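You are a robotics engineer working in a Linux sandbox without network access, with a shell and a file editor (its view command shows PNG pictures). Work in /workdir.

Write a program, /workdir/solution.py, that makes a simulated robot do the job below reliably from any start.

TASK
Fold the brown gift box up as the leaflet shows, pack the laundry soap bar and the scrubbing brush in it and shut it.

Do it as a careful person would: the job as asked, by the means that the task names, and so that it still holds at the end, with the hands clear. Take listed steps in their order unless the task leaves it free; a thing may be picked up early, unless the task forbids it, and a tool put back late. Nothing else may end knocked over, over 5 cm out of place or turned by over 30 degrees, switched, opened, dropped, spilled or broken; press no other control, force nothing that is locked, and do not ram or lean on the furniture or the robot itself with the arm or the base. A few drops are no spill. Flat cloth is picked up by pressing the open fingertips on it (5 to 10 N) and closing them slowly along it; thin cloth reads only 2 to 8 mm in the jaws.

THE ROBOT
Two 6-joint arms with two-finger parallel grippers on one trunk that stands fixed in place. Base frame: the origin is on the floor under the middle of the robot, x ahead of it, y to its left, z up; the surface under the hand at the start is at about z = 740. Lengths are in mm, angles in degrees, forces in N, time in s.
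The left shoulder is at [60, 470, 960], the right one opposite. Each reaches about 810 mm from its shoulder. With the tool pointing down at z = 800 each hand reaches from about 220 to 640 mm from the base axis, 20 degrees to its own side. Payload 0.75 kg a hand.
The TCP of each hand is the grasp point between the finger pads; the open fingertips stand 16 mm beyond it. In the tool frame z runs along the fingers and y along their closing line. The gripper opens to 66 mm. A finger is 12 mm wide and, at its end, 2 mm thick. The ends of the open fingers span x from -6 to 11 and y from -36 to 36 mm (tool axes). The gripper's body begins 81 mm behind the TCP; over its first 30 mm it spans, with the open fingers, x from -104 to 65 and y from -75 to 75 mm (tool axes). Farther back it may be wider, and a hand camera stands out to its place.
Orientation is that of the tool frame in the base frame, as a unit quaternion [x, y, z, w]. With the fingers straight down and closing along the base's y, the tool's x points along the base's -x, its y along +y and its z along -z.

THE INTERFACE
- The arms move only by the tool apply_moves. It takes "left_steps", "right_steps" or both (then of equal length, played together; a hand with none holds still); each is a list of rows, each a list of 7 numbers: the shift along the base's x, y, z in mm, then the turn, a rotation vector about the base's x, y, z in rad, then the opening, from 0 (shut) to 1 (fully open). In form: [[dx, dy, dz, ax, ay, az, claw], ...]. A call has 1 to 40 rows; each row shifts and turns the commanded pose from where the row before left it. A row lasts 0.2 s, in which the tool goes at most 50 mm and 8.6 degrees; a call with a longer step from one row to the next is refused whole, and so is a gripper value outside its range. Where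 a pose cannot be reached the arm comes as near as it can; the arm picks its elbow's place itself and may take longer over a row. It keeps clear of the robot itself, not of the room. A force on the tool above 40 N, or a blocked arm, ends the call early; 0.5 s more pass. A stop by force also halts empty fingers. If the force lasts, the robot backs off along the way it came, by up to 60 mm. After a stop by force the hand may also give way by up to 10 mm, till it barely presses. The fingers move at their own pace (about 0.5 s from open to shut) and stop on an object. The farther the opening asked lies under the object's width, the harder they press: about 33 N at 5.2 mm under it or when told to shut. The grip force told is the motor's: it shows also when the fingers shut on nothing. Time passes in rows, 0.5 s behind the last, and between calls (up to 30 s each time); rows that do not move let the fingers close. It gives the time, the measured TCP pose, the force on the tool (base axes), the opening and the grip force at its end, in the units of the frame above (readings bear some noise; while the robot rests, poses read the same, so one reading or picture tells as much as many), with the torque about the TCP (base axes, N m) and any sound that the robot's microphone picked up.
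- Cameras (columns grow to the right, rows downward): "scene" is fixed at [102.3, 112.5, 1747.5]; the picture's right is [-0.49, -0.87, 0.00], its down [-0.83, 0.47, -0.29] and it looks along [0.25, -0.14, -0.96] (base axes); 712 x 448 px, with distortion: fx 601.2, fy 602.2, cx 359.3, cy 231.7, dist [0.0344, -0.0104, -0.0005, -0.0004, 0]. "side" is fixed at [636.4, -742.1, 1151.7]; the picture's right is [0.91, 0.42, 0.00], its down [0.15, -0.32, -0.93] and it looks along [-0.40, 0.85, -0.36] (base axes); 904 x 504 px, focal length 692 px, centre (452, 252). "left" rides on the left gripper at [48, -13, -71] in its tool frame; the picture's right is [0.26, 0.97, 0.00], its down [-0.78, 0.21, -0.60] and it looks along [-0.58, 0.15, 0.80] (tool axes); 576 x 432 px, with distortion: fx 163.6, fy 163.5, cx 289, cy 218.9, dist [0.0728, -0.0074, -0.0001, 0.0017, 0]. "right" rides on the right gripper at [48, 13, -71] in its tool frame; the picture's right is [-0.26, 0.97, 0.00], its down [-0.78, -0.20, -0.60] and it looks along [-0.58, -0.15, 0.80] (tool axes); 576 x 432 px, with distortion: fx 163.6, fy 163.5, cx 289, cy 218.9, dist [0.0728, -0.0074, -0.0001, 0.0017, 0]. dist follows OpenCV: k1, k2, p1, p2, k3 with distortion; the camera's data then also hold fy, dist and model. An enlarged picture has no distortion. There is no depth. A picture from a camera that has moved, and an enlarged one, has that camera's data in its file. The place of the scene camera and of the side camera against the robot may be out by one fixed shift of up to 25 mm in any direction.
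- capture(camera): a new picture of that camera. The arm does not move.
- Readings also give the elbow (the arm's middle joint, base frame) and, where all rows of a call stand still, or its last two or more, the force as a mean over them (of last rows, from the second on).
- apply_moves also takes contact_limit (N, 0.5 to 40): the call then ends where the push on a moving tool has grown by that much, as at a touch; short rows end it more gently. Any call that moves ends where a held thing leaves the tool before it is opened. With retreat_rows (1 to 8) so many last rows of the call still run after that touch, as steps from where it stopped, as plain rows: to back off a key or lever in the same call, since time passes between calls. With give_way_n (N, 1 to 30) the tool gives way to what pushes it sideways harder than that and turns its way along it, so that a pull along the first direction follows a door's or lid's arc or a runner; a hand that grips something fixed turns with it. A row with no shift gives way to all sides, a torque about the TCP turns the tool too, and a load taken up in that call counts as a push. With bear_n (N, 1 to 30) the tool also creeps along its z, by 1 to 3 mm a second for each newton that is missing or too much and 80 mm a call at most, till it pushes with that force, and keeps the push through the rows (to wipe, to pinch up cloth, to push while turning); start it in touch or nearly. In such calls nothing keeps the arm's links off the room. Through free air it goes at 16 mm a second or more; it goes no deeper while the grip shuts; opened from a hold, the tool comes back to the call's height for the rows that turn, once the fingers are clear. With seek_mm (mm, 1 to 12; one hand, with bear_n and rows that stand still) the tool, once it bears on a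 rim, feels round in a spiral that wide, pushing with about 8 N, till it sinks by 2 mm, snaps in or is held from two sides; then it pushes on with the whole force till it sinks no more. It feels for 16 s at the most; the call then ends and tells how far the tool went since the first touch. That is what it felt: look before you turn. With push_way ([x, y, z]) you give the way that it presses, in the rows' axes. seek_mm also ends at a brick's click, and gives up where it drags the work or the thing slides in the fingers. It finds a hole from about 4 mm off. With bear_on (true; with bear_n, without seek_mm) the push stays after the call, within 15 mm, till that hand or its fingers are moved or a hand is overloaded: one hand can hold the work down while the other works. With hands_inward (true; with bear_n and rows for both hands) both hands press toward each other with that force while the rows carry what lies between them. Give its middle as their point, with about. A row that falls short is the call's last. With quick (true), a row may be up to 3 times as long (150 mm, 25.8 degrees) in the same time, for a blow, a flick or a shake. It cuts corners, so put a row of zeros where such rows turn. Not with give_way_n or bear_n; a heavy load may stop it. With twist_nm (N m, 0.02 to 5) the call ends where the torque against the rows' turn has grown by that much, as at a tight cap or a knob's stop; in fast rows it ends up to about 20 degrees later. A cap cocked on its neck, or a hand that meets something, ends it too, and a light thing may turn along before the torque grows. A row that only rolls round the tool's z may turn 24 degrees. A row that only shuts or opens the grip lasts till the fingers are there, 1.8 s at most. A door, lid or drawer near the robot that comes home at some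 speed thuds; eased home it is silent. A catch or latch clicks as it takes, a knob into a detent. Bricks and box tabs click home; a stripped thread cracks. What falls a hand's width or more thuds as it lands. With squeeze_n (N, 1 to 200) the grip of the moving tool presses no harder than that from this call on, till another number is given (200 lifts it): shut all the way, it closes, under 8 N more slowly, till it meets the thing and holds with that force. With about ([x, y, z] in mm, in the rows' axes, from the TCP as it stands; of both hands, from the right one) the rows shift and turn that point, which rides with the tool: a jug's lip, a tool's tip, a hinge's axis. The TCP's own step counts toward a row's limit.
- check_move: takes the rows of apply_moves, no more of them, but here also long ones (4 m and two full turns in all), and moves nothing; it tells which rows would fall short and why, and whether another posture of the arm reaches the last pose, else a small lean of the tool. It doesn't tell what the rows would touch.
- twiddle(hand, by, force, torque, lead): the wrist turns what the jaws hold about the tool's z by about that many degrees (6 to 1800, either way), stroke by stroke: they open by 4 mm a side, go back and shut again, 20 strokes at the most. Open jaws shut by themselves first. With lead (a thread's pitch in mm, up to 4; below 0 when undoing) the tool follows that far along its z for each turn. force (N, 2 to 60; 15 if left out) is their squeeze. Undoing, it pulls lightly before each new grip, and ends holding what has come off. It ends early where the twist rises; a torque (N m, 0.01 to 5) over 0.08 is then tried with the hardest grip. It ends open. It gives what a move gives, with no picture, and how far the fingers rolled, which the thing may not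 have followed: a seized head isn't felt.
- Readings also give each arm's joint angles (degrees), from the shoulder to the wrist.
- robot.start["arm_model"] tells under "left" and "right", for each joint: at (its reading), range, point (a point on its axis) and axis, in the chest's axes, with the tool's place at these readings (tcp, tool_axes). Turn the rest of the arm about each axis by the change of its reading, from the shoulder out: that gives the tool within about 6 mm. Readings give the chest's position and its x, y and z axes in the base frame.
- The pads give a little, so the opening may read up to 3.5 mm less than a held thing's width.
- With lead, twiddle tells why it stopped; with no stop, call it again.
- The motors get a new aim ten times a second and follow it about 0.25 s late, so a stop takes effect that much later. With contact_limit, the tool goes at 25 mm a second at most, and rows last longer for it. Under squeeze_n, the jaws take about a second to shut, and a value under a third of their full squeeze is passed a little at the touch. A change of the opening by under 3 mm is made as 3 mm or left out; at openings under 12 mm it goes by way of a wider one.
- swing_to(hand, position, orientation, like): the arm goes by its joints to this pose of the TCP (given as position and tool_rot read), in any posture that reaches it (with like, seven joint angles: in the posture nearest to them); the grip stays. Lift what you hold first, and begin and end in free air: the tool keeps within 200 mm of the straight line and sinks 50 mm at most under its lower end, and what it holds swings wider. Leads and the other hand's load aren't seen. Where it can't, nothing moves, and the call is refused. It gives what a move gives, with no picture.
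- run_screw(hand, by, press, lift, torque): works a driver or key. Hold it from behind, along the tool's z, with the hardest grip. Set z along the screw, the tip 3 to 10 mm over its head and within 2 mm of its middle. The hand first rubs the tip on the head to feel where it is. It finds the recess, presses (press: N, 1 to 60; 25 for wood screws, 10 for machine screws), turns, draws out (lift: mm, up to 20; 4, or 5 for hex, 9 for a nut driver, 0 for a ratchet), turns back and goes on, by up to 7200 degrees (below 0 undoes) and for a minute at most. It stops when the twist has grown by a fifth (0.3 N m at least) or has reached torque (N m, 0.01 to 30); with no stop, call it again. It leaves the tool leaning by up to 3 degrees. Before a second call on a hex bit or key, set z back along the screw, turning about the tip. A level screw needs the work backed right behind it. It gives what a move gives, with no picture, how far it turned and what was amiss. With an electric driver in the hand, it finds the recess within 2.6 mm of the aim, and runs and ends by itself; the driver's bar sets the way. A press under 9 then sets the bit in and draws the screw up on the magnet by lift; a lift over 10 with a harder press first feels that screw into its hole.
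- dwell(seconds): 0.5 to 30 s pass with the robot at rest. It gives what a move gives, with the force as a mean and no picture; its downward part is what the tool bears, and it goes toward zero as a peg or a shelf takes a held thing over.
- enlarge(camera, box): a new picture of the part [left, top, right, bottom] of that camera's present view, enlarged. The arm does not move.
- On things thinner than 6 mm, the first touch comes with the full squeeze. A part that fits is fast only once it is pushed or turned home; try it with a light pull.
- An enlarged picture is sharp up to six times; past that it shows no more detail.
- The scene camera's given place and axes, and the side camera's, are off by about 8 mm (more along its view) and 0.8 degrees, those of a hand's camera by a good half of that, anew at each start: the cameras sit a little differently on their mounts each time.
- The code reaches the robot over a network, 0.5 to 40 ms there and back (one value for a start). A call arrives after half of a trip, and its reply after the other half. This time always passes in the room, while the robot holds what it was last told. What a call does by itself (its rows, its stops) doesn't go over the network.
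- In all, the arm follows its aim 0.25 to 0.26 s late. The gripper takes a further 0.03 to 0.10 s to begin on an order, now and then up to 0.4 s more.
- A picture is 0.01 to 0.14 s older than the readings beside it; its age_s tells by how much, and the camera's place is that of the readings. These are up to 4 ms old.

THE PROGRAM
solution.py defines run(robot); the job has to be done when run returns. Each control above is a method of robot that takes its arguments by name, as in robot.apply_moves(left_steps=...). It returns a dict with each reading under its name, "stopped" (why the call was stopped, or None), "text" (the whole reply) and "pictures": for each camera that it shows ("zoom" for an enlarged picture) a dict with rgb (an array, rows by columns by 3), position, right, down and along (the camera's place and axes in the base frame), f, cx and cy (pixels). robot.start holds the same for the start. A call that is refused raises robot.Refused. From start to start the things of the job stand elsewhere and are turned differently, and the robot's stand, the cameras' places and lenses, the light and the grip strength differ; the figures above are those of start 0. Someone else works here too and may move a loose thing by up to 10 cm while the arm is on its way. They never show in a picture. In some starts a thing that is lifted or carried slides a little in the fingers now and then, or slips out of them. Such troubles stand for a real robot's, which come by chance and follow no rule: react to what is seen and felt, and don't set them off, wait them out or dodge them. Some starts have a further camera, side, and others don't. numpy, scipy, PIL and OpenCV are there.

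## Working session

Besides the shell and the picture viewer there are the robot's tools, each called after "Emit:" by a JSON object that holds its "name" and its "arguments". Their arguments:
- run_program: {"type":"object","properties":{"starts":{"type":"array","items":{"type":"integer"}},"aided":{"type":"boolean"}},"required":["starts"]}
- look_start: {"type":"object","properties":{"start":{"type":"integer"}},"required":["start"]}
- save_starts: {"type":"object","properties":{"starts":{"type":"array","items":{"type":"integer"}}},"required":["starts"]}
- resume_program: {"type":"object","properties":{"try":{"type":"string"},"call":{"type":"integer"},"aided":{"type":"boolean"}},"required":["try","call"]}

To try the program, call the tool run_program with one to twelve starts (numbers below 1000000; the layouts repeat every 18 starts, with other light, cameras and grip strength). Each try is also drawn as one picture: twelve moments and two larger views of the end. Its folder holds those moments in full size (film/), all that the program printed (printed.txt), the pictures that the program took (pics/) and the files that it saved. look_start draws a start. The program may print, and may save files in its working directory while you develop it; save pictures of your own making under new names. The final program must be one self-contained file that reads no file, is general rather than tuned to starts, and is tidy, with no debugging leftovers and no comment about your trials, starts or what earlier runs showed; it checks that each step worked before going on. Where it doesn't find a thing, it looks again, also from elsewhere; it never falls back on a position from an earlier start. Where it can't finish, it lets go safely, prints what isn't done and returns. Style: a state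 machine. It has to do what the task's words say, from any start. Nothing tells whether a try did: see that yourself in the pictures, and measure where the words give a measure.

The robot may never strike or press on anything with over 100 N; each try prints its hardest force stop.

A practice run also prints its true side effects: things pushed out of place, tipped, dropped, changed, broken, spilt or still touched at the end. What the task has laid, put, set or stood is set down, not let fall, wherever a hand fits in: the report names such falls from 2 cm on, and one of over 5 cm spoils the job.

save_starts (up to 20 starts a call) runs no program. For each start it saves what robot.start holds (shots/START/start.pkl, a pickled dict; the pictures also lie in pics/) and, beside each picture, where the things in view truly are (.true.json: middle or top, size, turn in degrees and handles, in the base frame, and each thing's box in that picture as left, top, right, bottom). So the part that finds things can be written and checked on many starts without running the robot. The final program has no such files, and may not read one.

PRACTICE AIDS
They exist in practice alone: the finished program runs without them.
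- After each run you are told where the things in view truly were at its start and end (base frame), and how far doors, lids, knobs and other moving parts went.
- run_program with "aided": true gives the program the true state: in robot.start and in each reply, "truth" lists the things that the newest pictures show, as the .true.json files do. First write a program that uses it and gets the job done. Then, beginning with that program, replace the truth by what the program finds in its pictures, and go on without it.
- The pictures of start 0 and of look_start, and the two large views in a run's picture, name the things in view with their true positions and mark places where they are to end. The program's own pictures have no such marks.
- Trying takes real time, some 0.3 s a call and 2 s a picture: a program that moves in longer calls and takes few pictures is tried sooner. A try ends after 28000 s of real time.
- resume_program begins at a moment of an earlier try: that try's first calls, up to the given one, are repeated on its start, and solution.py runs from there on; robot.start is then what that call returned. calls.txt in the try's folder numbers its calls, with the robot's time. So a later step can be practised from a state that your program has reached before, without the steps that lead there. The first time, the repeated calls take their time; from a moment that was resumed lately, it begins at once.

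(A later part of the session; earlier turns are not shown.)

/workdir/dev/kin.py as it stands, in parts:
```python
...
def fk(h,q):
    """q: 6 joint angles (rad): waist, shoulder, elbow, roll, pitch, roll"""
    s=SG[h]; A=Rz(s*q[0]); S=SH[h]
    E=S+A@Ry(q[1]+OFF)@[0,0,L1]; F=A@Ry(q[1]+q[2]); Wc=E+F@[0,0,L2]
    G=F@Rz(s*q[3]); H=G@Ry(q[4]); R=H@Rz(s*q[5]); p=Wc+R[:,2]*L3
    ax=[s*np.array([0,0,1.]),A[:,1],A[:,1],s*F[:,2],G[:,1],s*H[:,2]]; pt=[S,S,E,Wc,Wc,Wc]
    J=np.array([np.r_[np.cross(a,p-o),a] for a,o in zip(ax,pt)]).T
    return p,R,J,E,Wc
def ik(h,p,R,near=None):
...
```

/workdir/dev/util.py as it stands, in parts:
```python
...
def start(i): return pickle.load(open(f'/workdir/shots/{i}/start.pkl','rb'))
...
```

```bash
cd /workdir; ls -la . dev runs; wc -l dev/*.py
```

```text
.:
total 40
drwxr-xr-x  7 agent agent 4096 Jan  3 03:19 .
drwxr-xr-x 22 root  root  4096 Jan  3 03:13 ..
drwxr-xr-x  2 agent agent 4096 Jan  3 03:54 dev
drwxr-xr-x  2 agent agent 4096 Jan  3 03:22 pics
drwxr-xr-x 15 agent agent 4096 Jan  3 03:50 runs
drwxr-xr-x 20 agent agent 4096 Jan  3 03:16 shots
-rw-r--r--  1 agent agent 6199 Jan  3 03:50 solution.py
drwxr-xr-x  3 agent agent 4096 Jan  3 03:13 start0

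dev:
total 44
drwxr-xr-x 2 agent agent 4096 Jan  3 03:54 .
drwxr-xr-x 7 agent agent 4096 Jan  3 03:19 ..
-rw-r--r-- 1 agent agent  895 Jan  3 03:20 e1.py
-rw-r--r-- 1 agent agent 1718 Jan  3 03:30 e2.py
-rw-r--r-- 1 agent agent 1888 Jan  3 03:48 e3.py
-rw-r--r-- 1 agent agent 1018 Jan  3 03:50 e4.py
-rw-r--r-- 1 agent agent 3761 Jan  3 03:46 exp_lib.py
-rw-r--r-- 1 agent agent 1181 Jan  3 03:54 id1.py
-rw-r--r-- 1 agent agent 1420 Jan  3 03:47 kin.py
-rw-r--r-- 1 agent agent  977 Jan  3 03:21 mont.py
-rw-r--r-- 1 agent agent 1176 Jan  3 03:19 util.py

runs:
total 60
drwxr-xr-x 15 agent agent 4096 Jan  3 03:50 .
drwxr-xr-x  7 agent agent 4096 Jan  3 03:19 ..
drwxr-xr-x  4 agent agent 4096 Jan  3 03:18 002_start10
drwxr-xr-x  4 agent agent 4096 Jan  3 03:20 003_start10
drwxr-xr-x  4 agent agent 4096 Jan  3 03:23 004_start12
drwxr-xr-x  4 agent agent 4096 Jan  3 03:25 005_start12
drwxr-xr-x  4 agent agent 4096 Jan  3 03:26 006_start12
drwxr-xr-x  4 agent agent 4096 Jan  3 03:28 007_start12
drwxr-xr-x  4 agent agent 4096 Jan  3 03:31 008_start12
drwxr-xr-x  4 agent agent 4096 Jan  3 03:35 009_start12
drwxr-xr-x  4 agent agent 4096 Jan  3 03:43 010_start12
drwxr-xr-x  4 agent agent 4096 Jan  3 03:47 011_start12
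drwxr-xr-x  4 agent agent 4096 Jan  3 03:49 012_start12
drwxr-xr-x  4 agent agent 4096 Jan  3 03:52 013_start16
drwxr-xr-x  4 agent agent 4096 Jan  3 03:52 013_start8
   19 dev/e1.py
   34 dev/e2.py
   35 dev/e3.py
   23 dev/e4.py
   68 dev/exp_lib.py
   23 dev/id1.py
   27 dev/kin.py
   19 dev/mont.py
   25 dev/util.py
  273 total
```

```bash
cd /workdir; cat dev/kin.py dev/exp_lib.py dev/util.py dev/e3.py dev/mont.py
```

```text
import numpy as np
from scipy.spatial.transform import Rotation as Rot
SH={'left':np.array([60,470,960.]),'right':np.array([60,-470,960.])}
L1,L2,L3,OFF=305.94,300.0,199.8,np.arctan2(60,300)
def Ry(a): c,s=np.cos(a),np.sin(a); return np.array([[c,0,s],[0,1,0],[-s,0,c]])
def Rz(a): c,s=np.cos(a),np.sin(a); return np.array([[c,-s,0],[s,c,0],[0,0,1]])
SG={'left':-1,'right':1}
def fk(h,q):
    """q: 6 joint angles (rad): waist, shoulder, elbow, roll, pitch, roll"""
    s=SG[h]; A=Rz(s*q[0]); S=SH[h]
    E=S+A@Ry(q[1]+OFF)@[0,0,L1]; F=A@Ry(q[1]+q[2]); Wc=E+F@[0,0,L2]
    G=F@Rz(s*q[3]); H=G@Ry(q[4]); R=H@Rz(s*q[5]); p=Wc+R[:,2]*L3
    ax=[s*np.array([0,0,1.]),A[:,1],A[:,1],s*F[:,2],G[:,1],s*H[:,2]]; pt=[S,S,E,Wc,Wc,Wc]
    J=np.array([np.r_[np.cross(a,p-o),a] for a,o in zip(ax,pt)]).T
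    return p,R,J,E,Wc
def ik(h,p,R,near=None):
    s=SG[h]; w=p-R[:,2]*L3-SH[h]; D=np.linalg.norm(w)
    if D>L1+L2: return None
    az=np.arctan2(w[1],w[0]); el=np.arctan2(np.hypot(w[0],w[1]),w[2])
    a=np.arccos((L1*L1+D*D-L2*L2)/(2*L1*D)); b=np.arccos((L2*L2+D*D-L1*L1)/(2*L2*D))
    q1=el-a-OFF; q2=el+b-q1
    M=(Rz(az)@Ry(el+b)).T@R
    out=[]
    for sg in(1,-1):
        q4=sg*np.arccos(np.clip(M[2,2],-1,1)); q3=np.arctan2(sg*M[1,2],sg*M[0,2]); q5=np.arctan2(sg*M[2,1],-sg*M[2,0])
        out.append(np.array([s*az,q1,q2,s*q3,q4,s*q5]))
    return out[0] if near is None else min(out,key=lambda q:np.abs(q-near).sum())
import numpy as np, json
from scipy.spatial.transform import Rotation as Rot
np.set_printoptions(precision=1,suppress=True,linewidth=200)
def unit(v):
    v=np.asarray(v,float); return v/np.linalg.norm(v)
def frame(z,y):
    z=unit(z); y=np.asarray(y,float); y=unit(y-z*(y@z)); return np.stack([np.cross(y,z),y,z],1)
def rv(v): return Rot.from_rotvec(v).as_matrix()
class Rig:
    def __init__(s,robot):
        s.robot=robot; s.r=robot.start
        s.p={h:np.array(s.r[h+'_position']) for h in('left','right')}
        s.R={h:Rot.from_quat(s.r[h+'_tool_rot']).as_matrix() for h in('left','right')}
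        s.c={h:s.r[h+'_width']/66 for h in('left','right')}
        s.c={h:min(1,max(0,v)) for h,v in s.c.items()}
        s.T={}; s.log=[]
        s.note(s.r)
    def note(s,r):
        if 'left_position' in r:
            s.r=r
            for l in r['text'].split('\n'):
                if not l.startswith(('t:','left_','right_','chest','left joints allow','right joints allow')): print('   NOTE',l)
            s.log.append(({h:(s.p[h].copy(),s.R[h].copy()) for h in s.p},{k:v for k,v in r.items() if k not in('pictures','truth')}))
            import pickle; pickle.dump(s.log,open('log.pkl','wb'))
        for t in r.get('truth') or []: s.T[t['name'].replace('brown gift box ','')]=t
        return r
    def pos(s,h): return np.array(s.r[h+'_position'])
    def rot(s,h): return Rot.from_quat(s.r[h+'_tool_rot']).as_matrix()
    def rows(s,h,path,step,ang):
        out=[]; p,R=s.p[h],s.R[h]
        for q,Q,c in path:
            q=p if q is None else np.asarray(q,float); Q=R if Q is None else Q; c=s.c[h] if c is None else c
            w=Rot.from_matrix(Q@R.T).as_rotvec()
            n=max(1,int(np.ceil(max(np.linalg.norm(q-p)/step,np.degrees(np.linalg.norm(w))/ang))))
            out+=[[*map(float,(q-p)/n),*map(float,w/n),float(c)]]*n
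            p,R=q,Q; s.c[h]=c
        s.p[h],s.R[h]=p,R
        return out
    def go(s,left=None,right=None,step=40,ang=8,**kw):
        rows={h:s.rows(h,pa,step,ang) for h,pa in(('left',left),('right',right)) if pa}
        n=max(map(len,rows.values()))
        for h in rows: rows[h]+=[[0]*6+[s.c[h]]]*(n-len(rows[h]))
        for i in range(0,n,40):
            r=s.note(s.robot.apply_moves(**{h+'_steps':v[i:i+40] for h,v in rows.items()},**kw))
            if r['stopped']:
                print('STOPPED',r['stopped'])
                for h in rows: s.p[h],s.R[h]=s.pos(h),s.rot(h)
                break
        return r
    def one(s,h,p=None,R=None,c=None,**kw): return s.go(**{h:[(p,R,c)]},**kw)
    def show(s,h,tag=''):
        e=np.degrees(Rot.from_matrix(s.rot(h)@s.R[h].T).as_rotvec())
        print(tag,h,'t',s.r['t'],'pos',s.pos(h),'err',s.pos(h)-s.p[h],'rerr',e,'F',np.array(s.r[h+'_force']),'w',s.r[h+'_width'],'q',np.array(s.r[h+'_joint angles']))
    def angles(s):
        b=s.T.get('brown gift box',{})
        print('   box',b.get('centre'),b.get('yaw'),b.get('tilt'),{k:t['now'] for k,t in s.T.items() if abs(t.get('now',0))>0.4})
    def cap(s,c): return s.note(s.robot.capture(camera=c))['pictures'][c]
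    def zoom(s,c,X,half):
        p=s.robot.start['pictures'][c] if c in s.robot.start['pictures'] and c in('scene','side') else s.cap(c)
        d=np.asarray(X,float)-p['position']; z=d@p['along']
        u=p['cx']+p['f']*(d@p['right'])/z; v=p['cy']+p['f']*(d@p['down'])/z
        H,W=p['rgb'].shape[:2]; a=half*p['f']/z; b=a*H/W
        u=np.clip(u,a,W-a); v=np.clip(v,b,H-b)
        return s.note(s.robot.enlarge(camera=c,box=[int(max(0,u-a)),int(max(0,v-b)),int(min(W,u+a)),int(min(H,v+b))]))['pictures']['zoom']
    def box(s):
        b=s.T['brown gift box']; a=np.radians(b['yaw'])
        return np.array([*b['centre'][:2],740.]),rv([0,0,a])
DOWN=frame([0,0,-1],[0,1,0])
import json, pickle, glob, numpy as np, cv2
from PIL import Image
def loadpic(path):
    p=json.load(open(path.replace('.png','.json')))
    p={k:(np.array(v) if isinstance(v,list) else v) for k,v in p.items()}
    p['rgb']=np.array(Image.open(path).convert('RGB'))
    return p
def proj(p,X):
    X=np.asarray(X,float)-p['position']
    z=X@p['along']; x=X@p['right']/z; y=X@p['down']/z
    if 'dist' in p and p['dist'] is not None:
        k1,k2,p1,p2,k3=p['dist']; r2=x*x+y*y; s=1+r2*(k1+r2*(k2+r2*k3))
        x,y=x*s+2*p1*x*y+p2*(r2+2*x*x), y*s+p1*(r2+2*y*y)+2*p2*x*y
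    return np.stack([p['cx']+p['f']*x,p['cy']+p.get('fy',p['f'])*y],-1),z
def rectify(p,O,U,V,nu,nv):
    u,v=np.meshgrid(np.arange(nu),np.arange(nv))
    X=np.asarray(O)+u[...,None]*np.asarray(U)+v[...,None]*np.asarray(V)
    uv,z=proj(p,X); uv[z<=0]=-9
    return cv2.remap(p['rgb'],uv[...,0].astype(np.float32),uv[...,1].astype(np.float32),cv2.INTER_LINEAR)
def start(i): return pickle.load(open(f'/workdir/shots/{i}/start.pkl','rb'))
def truth(i):
    th={}
    for f in glob.glob(f'/workdir/shots/{i}/pics/*.true.json'):
        for t in json.load(open(f))['things']: th[t['name']]=t
    return th
def run(robot):
    g=Rig(robot); h='left'
    g.go(left=[([330,300,900],frame([0,0,-1],[-1,0,0]),1)],right=[([350,-370,1030],DOWN,0)])
    g.cap('scene')
    def W(*p):
        O,B=g.box(); return O+B@np.array(p,float)
    A=lambda t='':(print(t,g.T['left side']['now'],g.T['brown gift box']['centre'],g.T['brown gift box']['tilt'],g.pos('left')-g.p['left'],g.r['left_force']))
    O,B=g.box()
    d=unit([420,560,0]); z=unit(d+[0,0,-1]); Ra=frame(z,np.cross([0,0,1],d))
    g.one('right',W(65,0,60)-16*z,Ra); g.one('right',W(65,0,15)-16*z,step=15); g.one('right',W(65,0,-16)-16*z,step=5); g.show('right')
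    O,B=g.box()
    R=frame(B@unit([0.17,-0.1,-1]),B@[-1,0,0])
    def tip(x,z,c=0.5): return (O+B@[x,0,z]-R@[0,33*c,16],R,c)
    def arc(a,r): return tip(-91.5-r*np.cos(np.radians(a)),1.4+r*np.sin(np.radians(a)))
    g.go(left=[tip(-156,50)]);g.go(left=[tip(-156,5)],step=10); A('down')
    zc=5; last=g.pos(h)[2]
    while zc>-20:
        zc-=2; g.go(left=[tip(-156,zc)]); zz=g.pos(h)[2]
        if last-zz<0.8: break
        last=zz
    A(('touch',zc)); zc+=2
    for x in (-150,-144,-138): g.go(left=[tip(x,zc)],step=3); A(('push',x))
    g.zoom('side',W(-70,0,40),160)
    for a in (5,15,30,50,70):
        g.go(left=[arc(a,45)],step=4); A(a)
    g.zoom('side',W(-70,0,40),160)
    if g.T['left side']['now']<30: return
    for a in (100,120,140,160,175,190):
        g.go(left=[arc(b,45) for b in range(80,a+1,5)],step=10); x=g.T['left side']['now']
        if a in(100,175): g.zoom('side',W(-70,0,40),160)
        g.go(left=[arc(b,45) for b in range(a,39,-20)],step=20); print(a,x,'->',g.T['left side']['now'])
    g.note(robot.dwell(seconds=10)); A('later')
    g.go(left=[arc(b,45) for b in range(40,191,10)],step=10); g.note(robot.dwell(seconds=15)); A('held')
    g.go(left=[arc(b,45) for b in range(190,29,-10)],step=10); A('  back')
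    g.zoom('side',W(-70,0,40),160)
import sys,glob
from PIL import Image, ImageDraw
# usage: mont.py run cols width [indices or names...]
run=sorted(glob.glob('/workdir/runs/'+sys.argv[1]+'*'))[-1]; cols=int(sys.argv[2]); w=int(sys.argv[3])
fs=[f for f in sorted(glob.glob(run+'/pics/*.png')) if not f.split('/')[-1].startswith('000')]
if len(sys.argv)>4:
    sel=[]
    for a in sys.argv[4:]:
        if ':' in a: i,j=a.split(':'); sel+=fs[int(i) if i else None:int(j) if j else None]
        elif a.lstrip('-').isdigit(): sel.append(fs[int(a)])
        else: sel+=sorted(glob.glob(run+'/'+a))
    fs=sel
ims=[Image.open(f).convert('RGB') for f in fs]
ims=[i.resize((w,int(i.size[1]*w/i.size[0])),Image.LANCZOS) for i in ims]
h=max(i.size[1] for i in ims)
M=Image.new('RGB',(w*cols,h*((len(ims)+cols-1)//cols)))
for k,(i,f) in enumerate(zip(ims,fs)):
    ImageDraw.Draw(i).text((3,3),f.split('/')[-1],fill=(255,0,0)); M.paste(i,((k%cols)*w,(k//cols)*h))
M.save('/workdir/pics/a.png'); print(run,len(fs),M.size)
```

View /workdir/start0/pics/000_scene.png

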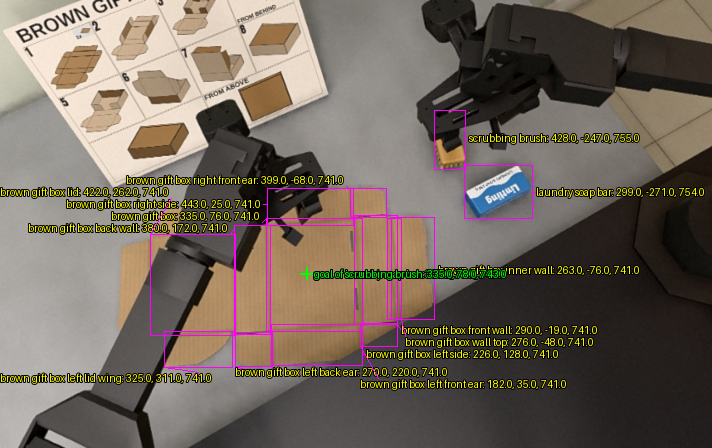

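View /workdir/start0/pics/000_side.png

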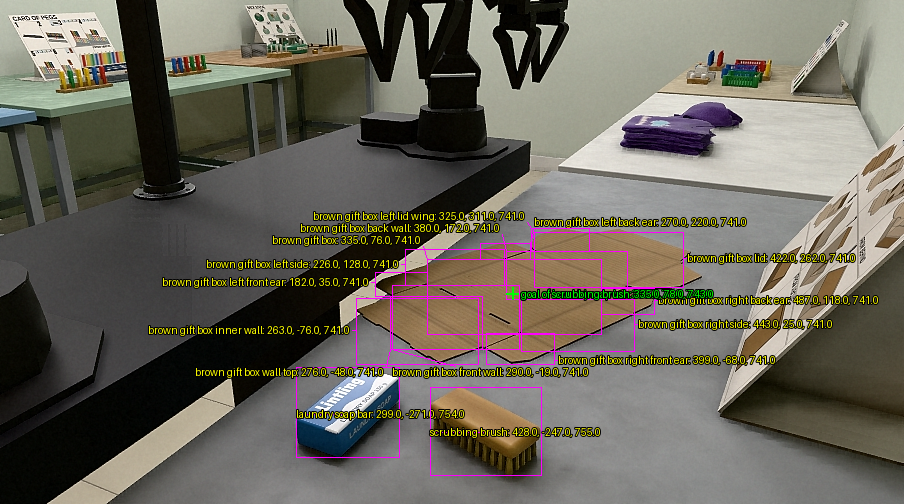

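```bash
cd /workdir; cat dev/id1.py dev/e4.py; cat > dev/id2.py <<'E'
import pickle,sys,numpy as np
sys.path.insert(0,'/workdir/dev')
from kin import *
np.set_printoptions(precision=2,suppress=True,linewidth=220)
for run in ['013_start8']:
    L=pickle.load(open(f'/workdir/runs/{run}/log.pkl','rb'))
    for h in('left',):
        last=None
        for cmd,r in L:
            q=np.radians(np.array(r[h+'_joint angles'])[[0,1,3,4,5,6]])
            p,R,J,E,W=fk(h,q); J=J.copy(); J[:3]/=1000
            tau=J.T@np.r_[r[h+'_force'],r[h+'_moment']]
            qc=ik(h,*cmd[h],q)
            if last is not None and qc is not None: print(r['t'],'dq',np.degrees(q-last).round(0),'tau',tau,'e',np.degrees(qc-q))
            last=q
E
python3 dev/id2.py | head -60
```

```text
import sys,pickle; sys.path.insert(0,'dev')
from kin import *
np.set_printoptions(precision=2,suppress=True,linewidth=200)
for run in ('013_start8','013_start16'):
  L=pickle.load(open(f'runs/{run}/log.pkl','rb'))
  print(run,set(l for c,r in L for l in r['text'].split('\n') if not l.startswith(('t:','left','right','chest'))))
  for h in ('left','right'):
    D=[];prev=None
    for cmd,r in L[4:]:
        q=np.radians(np.delete(r[h+'_joint angles'],2)); p,R,J,_,_=fk(h,q)
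        qc=ik(h,*cmd[h],q)
        if qc is None: continue
        J=J.copy(); J[:3]/=1000
        tau=-J.T@np.r_[r[h+'_force'],r[h+'_moment']]
        if prev is not None and np.abs(qc-prev[0]).max()>1e-4: D.append((np.degrees(qc-q),np.degrees(q-prev[1]),tau,np.degrees(q),np.degrees(qc-prev[0])))
        prev=qc,q
    D=np.array(D)
    print(h,len(D))
    for j in range(6):
        e,m,t=D[:,0,j],D[:,1,j],D[:,2,j]; small=np.abs(D[:,4]).max(1)<12
        up=small&(m>.25); dn=small&(m<-.25)
        k=np.polyfit(np.radians(e),t,1)
        print('  j',j,'up',up.sum(),np.percentile(e[up],[10,50,90]),'dn',dn.sum(),np.percentile(e[dn],[10,50,90]),'k',k,'big',np.median((e*np.sign(m))[~small]).round(2))
def run(robot):
    g=Rig(robot); rng=np.random.default_rng(1)
    g.cap('scene'); O,B=g.box()
    home={'left':np.array([330,400,950.]),'right':np.array([330,-400,950.])}
    for h in home:
        g.p[h],g.R[h]=home[h],DOWN
        g.note(robot.swing_to(hand=h,position=list(home[h]),orientation=[0,1,0,0]))
    g.zoom('scene',O+B@[0,60,0],330)
    for h in('left','right'):
        k=0
        while k<14:
            P=O+B@[rng.uniform(-90,120),rng.uniform(-120,120),rng.uniform(50,130)]
            d=unit((P-SH[h])*[1,1,0]); t=np.cross([0,0,1],d)
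            z=unit(d*rng.uniform(0,1)+t*rng.uniform(-.5,.5)+[0,0,-1]); R=frame(z,t)@rv([0,0,rng.uniform(-1.5,1.5)])
            q=ik(h,P,R)
            if q is None or q[2]<.35 or q[4]<.3: continue
            k+=1
            g.one(h,P,R,1); g.cap(h)
            for i in range(3):
                dq=rng.normal(size=6)*np.radians([1.5,.8,1,3,3,4]); q=q+dq
                p,R,*_=fk(h,q); g.one(h,p,R)
            if k%3==0: g.cap(h)
        g.one(h,home[h],DOWN)
2.7 dq [-50. -53.  97.  -0. -45. -49.] tau [-0.01 -0.03 -1.62 -0.08 -0.93 -0.05] e [-0.17 -1.18  0.15  0.1  -0.27  0.03]
3.9 dq [0. 0. 0. 0. 0. 0.] tau [ 0.02 -0.09 -1.65  0.05 -0.9   0.04] e [-0.17 -1.18  0.15  0.1  -0.27  0.03]
6.4 dq [ 30.  42. -23.  40. -33. -40.] tau [ 0.52 -0.19  1.04 -0.1   0.8  -0.03] e [-0.12  0.09 -1.35  0.67  0.02 -0.66]
7.3 dq [-1.  0. -0. -0.  4.  4.] tau [ 0.4  -0.01  1.16 -0.17  0.63 -0.02] e [-0.29 -0.32 -0.95  0.25  0.3  -0.14]
8.0 dq [-4.  0. -0. -1.  1.  0.] tau [ 0.1   2.09  1.37 -0.23  0.05  0.03] e [ 0.14 -1.83 -1.02 -0.42  0.24  0.43]
8.9 dq [ 3. -0. -1.  5.  2.  3.] tau [-0.07  1.55  0.66 -0.32 -0.27 -0.1 ] e [-0.08 -2.32 -0.3   0.41 -0.02  0.29]
11.0 dq [ 20.  13. -16. -86. -11.  47.] tau [-0.54 -0.04  1.4   0.2   0.76  0.05] e [ 0.06 -0.3  -0.85 -1.33  0.21  1.03]
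11.8 dq [ 0.  0. -0. -1.  0. -1.] tau [-0.56  0.23  0.32  0.02  0.12  0.04] e [-0.05 -1.15 -0.84 -0.25  0.02 -0.19]
12.5 dq [ 1.  0.  0. -2.  2. -2.] tau [-0.34 -0.72  0.    0.05  0.16  0.09] e [-0.06 -0.44 -0.52 -0.3   0.11 -0.3 ]
13.2 dq [ 1.  0.  0. -0. -3. -2.] tau [ 0.68 -0.13 -0.73 -0.12 -0.41 -0.07] e [ 0.06 -1.3  -0.01 -0.26 -0.63  0.24]
15.2 dq [-17.  -3. -17.  46.  35. -92.] tau [-0.31  1.11  2.61 -0.16  1.67 -0.01] e [ 0.11 -0.58 -0.94  0.27  0.57  0.09]
16.1 dq [-1.  1. -0.  2. -1. -5.] tau [-0.05 -0.77 -0.24 -0.03  0.19  0.03] e [-0.21 -0.58 -0.58  0.46  0.03 -0.44]
16.8 dq [-0.  0.  0.  0. -4. -4.] tau [ 0.65 -0.35 -0.67  0.22 -0.33  0.01] e [-0.28 -0.94 -0.01  0.54 -0.36 -0.72]
17.5 dq [1. 0. 0. 0. 1. 1.] tau [ 0.14  0.08  0.4  -0.04  0.24 -0.04] e [-0.05 -0.39 -0.65  0.34  0.28 -0.05]
21.6 dq [ 13.   2.  11.   3. -15. 138.] tau [ 0.01 -1.07 -1.01  0.02 -0.3  -0.01] e [ 0.06 -0.32 -0.08 -0.37 -0.38  0.49]
22.4 dq [-0.  0. -1.  0. -2.  3.] tau [ 0.27  1.1   2.45 -0.1   1.48 -0.05] e [-0.05 -0.39 -0.4   0.13 -0.83  0.44]
23.1 dq [-0.  1.  1.  1. -3. -6.] tau [ 0.04 -1.59 -1.17  0.02 -0.29 -0.03] e [-0.04 -0.46  0.22 -0.02 -0.46 -0.01]
23.8 dq [ 3.  0.  0.  0. -1.  3.] tau [-0.14  0.21  1.67 -0.21  1.15 -0.06] e [-0.21 -0.64 -0.47  0.21 -0.53  0.2 ]
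25.3 dq [-19.   1.  -4.   3.   0.  -7.] tau [ 0.53  0.79  2.36 -0.1   1.44 -0.06] e [ 0.33 -0.12 -1.7  -0.31  0.53  0.4 ]
26.0 dq [-2.  1. -1. -1. -0.  2.] tau [-0.14 -0.28  1.54 -0.    1.2   0.04] e [ 0.15 -0.15 -1.54 -0.73 -0.11  0.73]
26.8 dq [-0.  0. -0. -3. -1. -3.] tau [ 0.6  -0.27  0.51  0.18  0.52  0.06] e [ 0.05 -0.13 -1.42 -0.56  0.33  0.13]
27.6 dq [ 0.  0. -2.  4.  1.  0.] tau [-0.1  -0.04  0.24 -0.11  0.21 -0.05] e [ 0.06 -1.03 -0.71  0.31 -0.53 -0.09]
32.1 dq [   7.   10.  -21.   12.   15. -154.] tau [ 0.52  1.29  2.53 -0.15  1.82  0.02] e [ 0.04  0.54 -2.92 -0.08  1.21 -0.08]
32.9 dq [ 1.  0. -1. -3. -1.  6.] tau [0.33 0.45 1.01 0.02 0.83 0.05] e [-0.01 -0.13 -2.88 -0.08  0.84  0.63]
33.6 dq [-2.  0. -1.  0.  2. -1.] tau [-0.35  1.4   1.44 -0.21  0.71  0.03] e [ 0.03 -0.   -3.92 -0.08  1.84  0.69]
34.4 dq [-1.  0. -0.  2.  7.  1.] tau [ 0.47  1.02  1.93 -0.24  1.44 -0.04] e [-0.01  0.18 -2.92  0.31  1.15  0.42]
39.0 dq [  7. -19.  44. -23. -26. 177.] tau [-0.32  0.72 -1.48  0.01 -1.05  0.07] e [ 0.35 -1.48 -0.64 -0.51 -0.06  0.58]
39.7 dq [-2. -0.  0. -3.  1.  5.] tau [-0.11  0.53 -0.55  0.08 -0.54  0.06] e [ 0.35 -0.72 -1.52 -1.02  0.55  1.15]
40.4 dq [ 1.  0. -1.  8.  3. -4.] tau [-0.27  0.98  1.32 -0.15  0.52 -0.04] e [ 0.09 -0.59 -1.75 -0.01  0.3   0.29]
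41.1 dq [-1.  0. -2.  1. -1.  5.] tau [ 0.08  0.55  1.17 -0.04  0.68 -0.04] e [-0.08 -0.52 -1.5  -0.2  -0.18  0.4 ]
43.7 dq [  7.  10. -16. -10.  12. -65.] tau [0.01 0.98 2.53 0.13 1.52 0.02] e [-0.01  0.12 -1.81 -0.09  0.32 -0.33]
44.4 dq [ 1.  0.  1.  6. -3.  1.] tau [-0.1  -0.66 -1.62 -0.12 -0.93 -0.05] e [ 0.01 -0.93 -0.58  0.27 -0.27  0.16]
45.1 dq [-1.  0. -0.  6. -3. -1.] tau [ 0.28  0.83  0.93 -0.02  0.51 -0.04] e [ 0.   -0.95 -1.74  0.17 -0.18  0.17]
45.8 dq [ 1.  0. -0. -1. -1. -4.] tau [-0.01  1.7   0.74  0.04  0.1   0.05] e [ 0.05 -1.47 -1.78 -0.32 -0.08 -0.01]
48.1 dq [ -16.  -18.   42.   50.  -20. -118.] tau [-0.23  0.8  -1.18  0.16 -0.75  0.01] e [-0.48 -1.32 -0.4   0.03  0.73 -0.17]
48.8 dq [-1. -0.  0. -1. -3.  1.] tau [ 0.16  1.14 -0.3  -0.03 -0.25 -0.06] e [-0.27 -1.33 -1.07 -0.15  0.14  0.7 ]
49.5 dq [-2. -1.  0.  0. -1. -7.] tau [-0.44  1.29 -0.75  0.06 -0.54  0.01] e [-0.28 -1.33 -0.71  0.76  0.14 -0.87]
50.3 dq [ 0.  0. -1.  3. -2. -5.] tau [ 0.15  1.1   0.27 -0.06  0.03 -0.04] e [-0.05 -1.12 -1.32  0.37  0.14 -0.18]
51.9 dq [ 27.  30. -64. -72.  52.  93.] tau [-0.04  0.84  2.    0.21  1.6   0.01] e [-0.52  0.22 -2.92  0.13  1.39 -0.11]
52.6 dq [-3.  1. -1.  0. -0.  0.] tau [-0.39  1.    2.56  0.11  2.13  0.01] e [-0.13 -0.09 -2.27  0.71  0.57 -0.45]
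53.4 dq [ 0.  0. -0. -1. -2.  0.] tau [ 0.7  -0.07 -0.67  0.23 -0.62  0.02] e [-0.16 -0.88 -1.3   0.2   0.16 -0.34]
54.1 dq [ 1.  0. -0.  2. -5. -4.] tau [-0.27  1.12  1.05 -0.01  0.57 -0.01] e [-0.39 -1.07 -1.76  0.46 -0.12 -0.47]
55.4 dq [-15.   2.  -1.  24.  -9. -53.] tau [-0.02  1.16  2.56 -0.16  1.92 -0.03] e [ 0.36 -0.11 -1.66  1.    0.63 -0.29]
56.3 dq [-0.  0. -0. -7.  9. -3.] tau [-0.29 -1.15 -1.25  0.03 -0.75  0.06] e [-0.06 -0.71 -1.03  0.23  0.83 -0.18]
57.0 dq [-1.  0.  0. -5.  2.  3.] tau [ 0.23 -0.29  0.54  0.17  0.63  0.04] e [ 0.05 -0.22 -1.07 -0.11  0.71  0.44]
57.8 dq [-1.  0.  0. -3.  2.  1.] tau [ 0.34 -0.26  0.54  0.19  0.6  -0.  ] e [-0.03 -0.45 -0.58 -0.14  0.23  0.03]
59.9 dq [ 20. -18.  37.  -3. -39.  80.] tau [-0.2   0.33 -2.1  -0.02 -1.26  0.06] e [-0.43 -1.79 -0.52 -0.27 -0.36  0.41]
60.6 dq [-1. -1.  0. -2. -2.  1.] tau [-0.27  1.67 -0.21  0.02 -0.34  0.05] e [-0.3  -1.76 -0.88  0.08 -0.67 -0.24]
61.3 dq [-0.  0.  0.  1.  2. -1.] tau [-0.12 -0.42 -0.5   0.01 -0.28  0.04] e [-0.23 -0.61 -0.88  0.56  0.29 -0.64]
62.5 dq [ 2.  0. -1. -1.  1. -6.] tau [-0.    1.43  1.45 -0.01  0.63 -0.05] e [-0.28 -1.12 -0.89  0.36 -0.56 -0.14]
65.2 dq [-14.  -2.  13.  67.   1.   9.] tau [-0.62  1.2  -1.17  0.08 -1.   -0.03] e [-0.02 -1.99  0.5   1.62 -0.52 -0.67]
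66.0 dq [-1. -0.  0. -1. -0. -3.] tau [-0.31  1.79  0.78 -0.14 -0.1   0.03] e [ 0.   -1.87 -0.65  0.06 -0.78 -0.15]
66.8 dq [ 1.  0. -0.  1. -4.  2.] tau [ 0.47  0.31  0.51 -0.12  0.33 -0.05] e [ 0.11 -0.96 -0.43  0.39 -0.58  0.4 ]
67.7 dq [ 0. -0.  0. -7.  1. -3.] tau [ 0.13 -4.78 -3.79  0.64 -0.69  0.03] e [-0.33 -0.37  1.17  0.24 -0.6  -1.1 ]
70.0 dq [  9.  24. -65. -75.  49.   4.] tau [-0.9   0.88  2.04  0.09  2.17  0.02] e [ 0.03 -0.03 -2.23 -0.34  0.65 -0.32]
70.7 dq [-1.  0. -0. -0. -4.  3.] tau [-0.45 -0.65 -0.23 -0.07  0.19  0.03] e [-0.16 -0.57 -1.15 -0.15 -0.5   0.15]
71.4 dq [ 0.  0.  1.  2. -4.  3.] tau [ 0.84 -1.24 -1.4  -0.08 -1.03 -0.05] e [ 0.06  0.13 -2.39  0.33  0.52 -0.27]
72.1 dq [-1.  0.  1. -2. -0.  0.] tau [ 0.29 -2.18 -1.36 -0.12 -0.37 -0.  ] e [ 0.13  0.37 -1.98 -0.18  0.57 -0.11]
75.2 dq [-51. -73.  91.  23.  -0.  -3.] tau [-0.02 -0.05 -1.25 -0.08 -0.92  0.  ] e [ 0.03 -1.28  0.35  0.4   0.03  0.33]
78.8 dq [-0. -0.  0.  0.  0. -0.] tau [ 0.05 -0.01 -1.88 -0.05 -1.37 -0.05] e [ 0.23 -1.18  0.35  0.2  -0.07  0.63]
```

```bash
cd /workdir; cat > dev/exp2.py <<'E'
import pickle
np.set_printoptions(precision=1,suppress=True,linewidth=200)
HANDS=('left','right')
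def unit(v):
    v=np.asarray(v,float); return v/np.linalg.norm(v)
def frame(z,y):
    z=unit(z); y=np.asarray(y,float); y=unit(y-z*(y@z)); return np.stack([np.cross(y,z),y,z],1)
def rv(v): return Rot.from_rotvec(v).as_matrix()
def sind(a): return np.sin(np.radians(a))
def cosd(a): return np.cos(np.radians(a))
UP=np.array([0,0,1.])
DOWN=frame([0,0,-1],[0,1,0])
class Rig:
    def __init__(s,robot):
        s.robot=robot; s.T={}; s.log=[]; s.p={}; s.R={}; s.c={}
        s.r=robot.start
        for h in HANDS: s.sync(h); s.c[h]=min(1,max(0,s.r[h+'_width']/66))
        s.note(s.r)
    def sync(s,h): s.p[h],s.R[h]=s.pos(h),s.rot(h)
    def note(s,r):
        if 'left_position' in r:
            s.r=r
            for l in r['text'].split('\n'):
                if not l.startswith(('t:','left_','right_','chest','left joints allow','right joints allow')): print('   NOTE',l)
        for t in r.get('truth') or []: s.T[t['name'].replace('brown gift box ','')]=t
        s.log.append(({h:(s.p[h].copy(),s.R[h].copy()) for h in s.p},{k:v for k,v in r.items() if k not in('pictures',)}))
        return r
    def save(s): pickle.dump(s.log,open('log.pkl','wb'))
    def pos(s,h): return np.array(s.r[h+'_position'])
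    def rot(s,h): return Rot.from_quat(s.r[h+'_tool_rot']).as_matrix()
    def F(s,h): return np.array(s.r[h+'_force'])
    def q(s,h): return np.delete(s.r[h+'_joint angles'],2)
    def rows(s,h,path,step,ang):
        out=[]; p,R=s.p[h],s.R[h]
        for q,Q,c in path:
            q=p if q is None else np.asarray(q,float); Q=R if Q is None else Q; c=s.c[h] if c is None else c
            w=Rot.from_matrix(Q@R.T).as_rotvec()
            n=max(1,int(np.ceil(max(np.linalg.norm(q-p)/step,np.degrees(np.linalg.norm(w))/ang)-1e-6)))
            out+=[[*map(float,(q-p)/n),*map(float,w/n),float(c)]]*n
            p,R=q,Q; s.c[h]=c
        s.p[h],s.R[h]=p,R
        return out
    def go(s,left=None,right=None,step=40,ang=8,**kw):
        rows={h:s.rows(h,pa,step,ang) for h,pa in(('left',left),('right',right)) if pa}
        n=max(map(len,rows.values()))
        for h in rows: rows[h]+=[[0]*6+[s.c[h]]]*(n-len(rows[h]))
        if 'push_way' in kw: kw['push_way']=[float(v) for v in kw['push_way']]
        for i in range(0,n,40):
            r=s.note(s.robot.apply_moves(**{h+'_steps':v[i:i+40] for h,v in rows.items()},**kw))
            if r['stopped']:
                print('STOPPED',r['stopped'])
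                for h in rows: s.sync(h)
                break
        return r
    def one(s,h,p=None,R=None,c=None,**kw): return s.go(**{h:[(p,R,c)]},**kw)
    def path(s,h,pa,**kw): return s.go(**{h:pa},**kw)
    def by(s,h,d,**kw): return s.one(h,s.p[h]+d,**kw)
    def still(s,h,n,**kw): return s.path(h,[(None,None,None)]*n,**kw)
    def settle(s,h,n=3,tol=1.0,say=False):
        p,R=s.p[h],s.R[h]; es=[]
        for i in range(n+1):
            e=np.linalg.norm(s.pos(h)-p); a=np.degrees(Rot.from_matrix(R@s.rot(h).T).magnitude()); es.append(round(e,1))
            if (e<tol and a<1) or i==n: break
            s.sync(h); s.one(h,p,R)
        if say: print('settle',es)
    def swing(s,h,p,R,c=None):
        q=ik(h,np.asarray(p,float),R)
        like=None if q is None else [float(v) for v in np.insert(np.degrees(q),2,0)]
        s.note(s.robot.swing_to(hand=h,position=[float(v) for v in p],orientation=[float(v) for v in Rot.from_matrix(R).as_quat()],**({'like':like} if like else {})))
        s.p[h],s.R[h]=np.asarray(p,float),R
        if c is not None and c!=s.c[h]: s.one(h,c=c)
    def angles(s):
        b=s.T.get('brown gift box',{})
        return str((b.get('centre'),b.get('yaw'),b.get('tilt'),{k:t['now'] for k,t in s.T.items() if abs(t.get('now',0))>0.4}))
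    def now(s,k): return s.T[k]['now']
    def cap(s,c): return s.note(s.robot.capture(camera=c))['pictures'][c]
    def zoom(s,c,X,half):
        s.cams=getattr(s,'cams',{})
        if c not in s.cams or c in HANDS: s.cams[c]=s.robot.start.get('pictures',{}).get(c) if c not in HANDS and c in s.robot.start.get('pictures',{}) else s.cap(c)
        p=s.cams[c]
        d=np.asarray(X,float)-p['position']; z=d@p['along']
        u=p['cx']+p['f']*(d@p['right'])/z; v=p['cy']+p['f']*(d@p['down'])/z
        H,W=p['rgb'].shape[:2]; a=half*p['f']/z; b=a*H/W
        u=np.clip(u,a,W-a); v=np.clip(v,b,H-b)
        return s.note(s.robot.enlarge(camera=c,box=[int(max(0,u-a)),int(max(0,v-b)),int(min(W,u+a)),int(min(H,v+b))]))['pictures']['zoom']
    def box(s):
        b=s.T['brown gift box']; a=np.radians(b['yaw'])
        return np.array([*b['centre'][:2],740.]),rv([0,0,a])
    def W(s,*p):
        O,B=s.box(); return O+B@np.array(p,float)
def run(robot):
    g=Rig(robot)
    try: main(g)
    finally: g.save()
E
cat > dev/e5.py <<'E'
def main(g):
    h='left'
    g.go(left=[([330,300,900],frame([0,0,-1],[-1,0,0]),1)],right=[([350,-370,1030],DOWN,0)])
    g.cap('scene'); W=g.W
    O,B=g.box(); print(g.angles())
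    d=unit([420,560,0]); z=unit(d+[0,0,-1]); Ra=frame(z,np.cross([0,0,1],d))
    g.one('right',W(55,0,60)-16*z,Ra); g.one('right',W(55,0,15)-16*z,step=15); g.settle('right',say=True)
    g.still('right',10,bear_n=15,push_way=[0,0,-1],bear_on=True); print('anchor',g.pos('right')+16*z-W(0,0,0),g.F('right'),g.angles())
    def S(tag): 
        O,B=g.box(); t=g.pos(h)+g.rot(h)@[0,33*g.c[h],16]
        print('  ',tag,B.T@(t-O),'F',B.T@g.F(h),'side',g.now('left side'),'t',g.r['t'])
    for lean,bn,mode in((10,2,'plain'),(25,2,'plain'),(10,4,'bear'),(25,1,'bear')):
        print('trial',lean,bn,mode)
        O,B=g.box()
        R=frame(B@[sind(lean),0,-cosd(lean)],B@[-1,0,0]); c=0.6
        tip=lambda x,z:(O+B@[x,0,z]-R@[0,33*c,16],R,c)
        g.path(h,[tip(-162,40)]); g.path(h,[tip(-162,12)],step=15); g.settle(h,say=True); S('above')
        g.still(h,8,bear_n=bn,push_way=[0,0,-1]); S('down'); g.sync(h)
        g.by(h,B@[22,0,0],step=1.5,bear_n=bn,push_way=[0,0,-1]); S('slid')
        if mode=='plain':
            g.by(h,B@[4,0,0]); S('push')
            g.by(h,B@[2,0,7],step=2); S('up');g.by(h,B@[2,0,7],step=2); S('up')
        else:
            g.still(h,8,bear_n=8,push_way=B@[1,0,0]); S('push')
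            g.by(h,B@[0,0,7],step=2,bear_n=8,push_way=B@[1,0,0]); S('up');g.by(h,B@[0,0,7],step=2,bear_n=8,push_way=B@[1,0,0]); S('up')
        g.zoom('side',W(-120,0,20),130)
        g.by(h,B@[-30,0,10],step=10); g.sync(h); print(g.angles())
E
cat dev/kin.py dev/exp2.py dev/e5.py > solution.py
```

```text
(no output)
```

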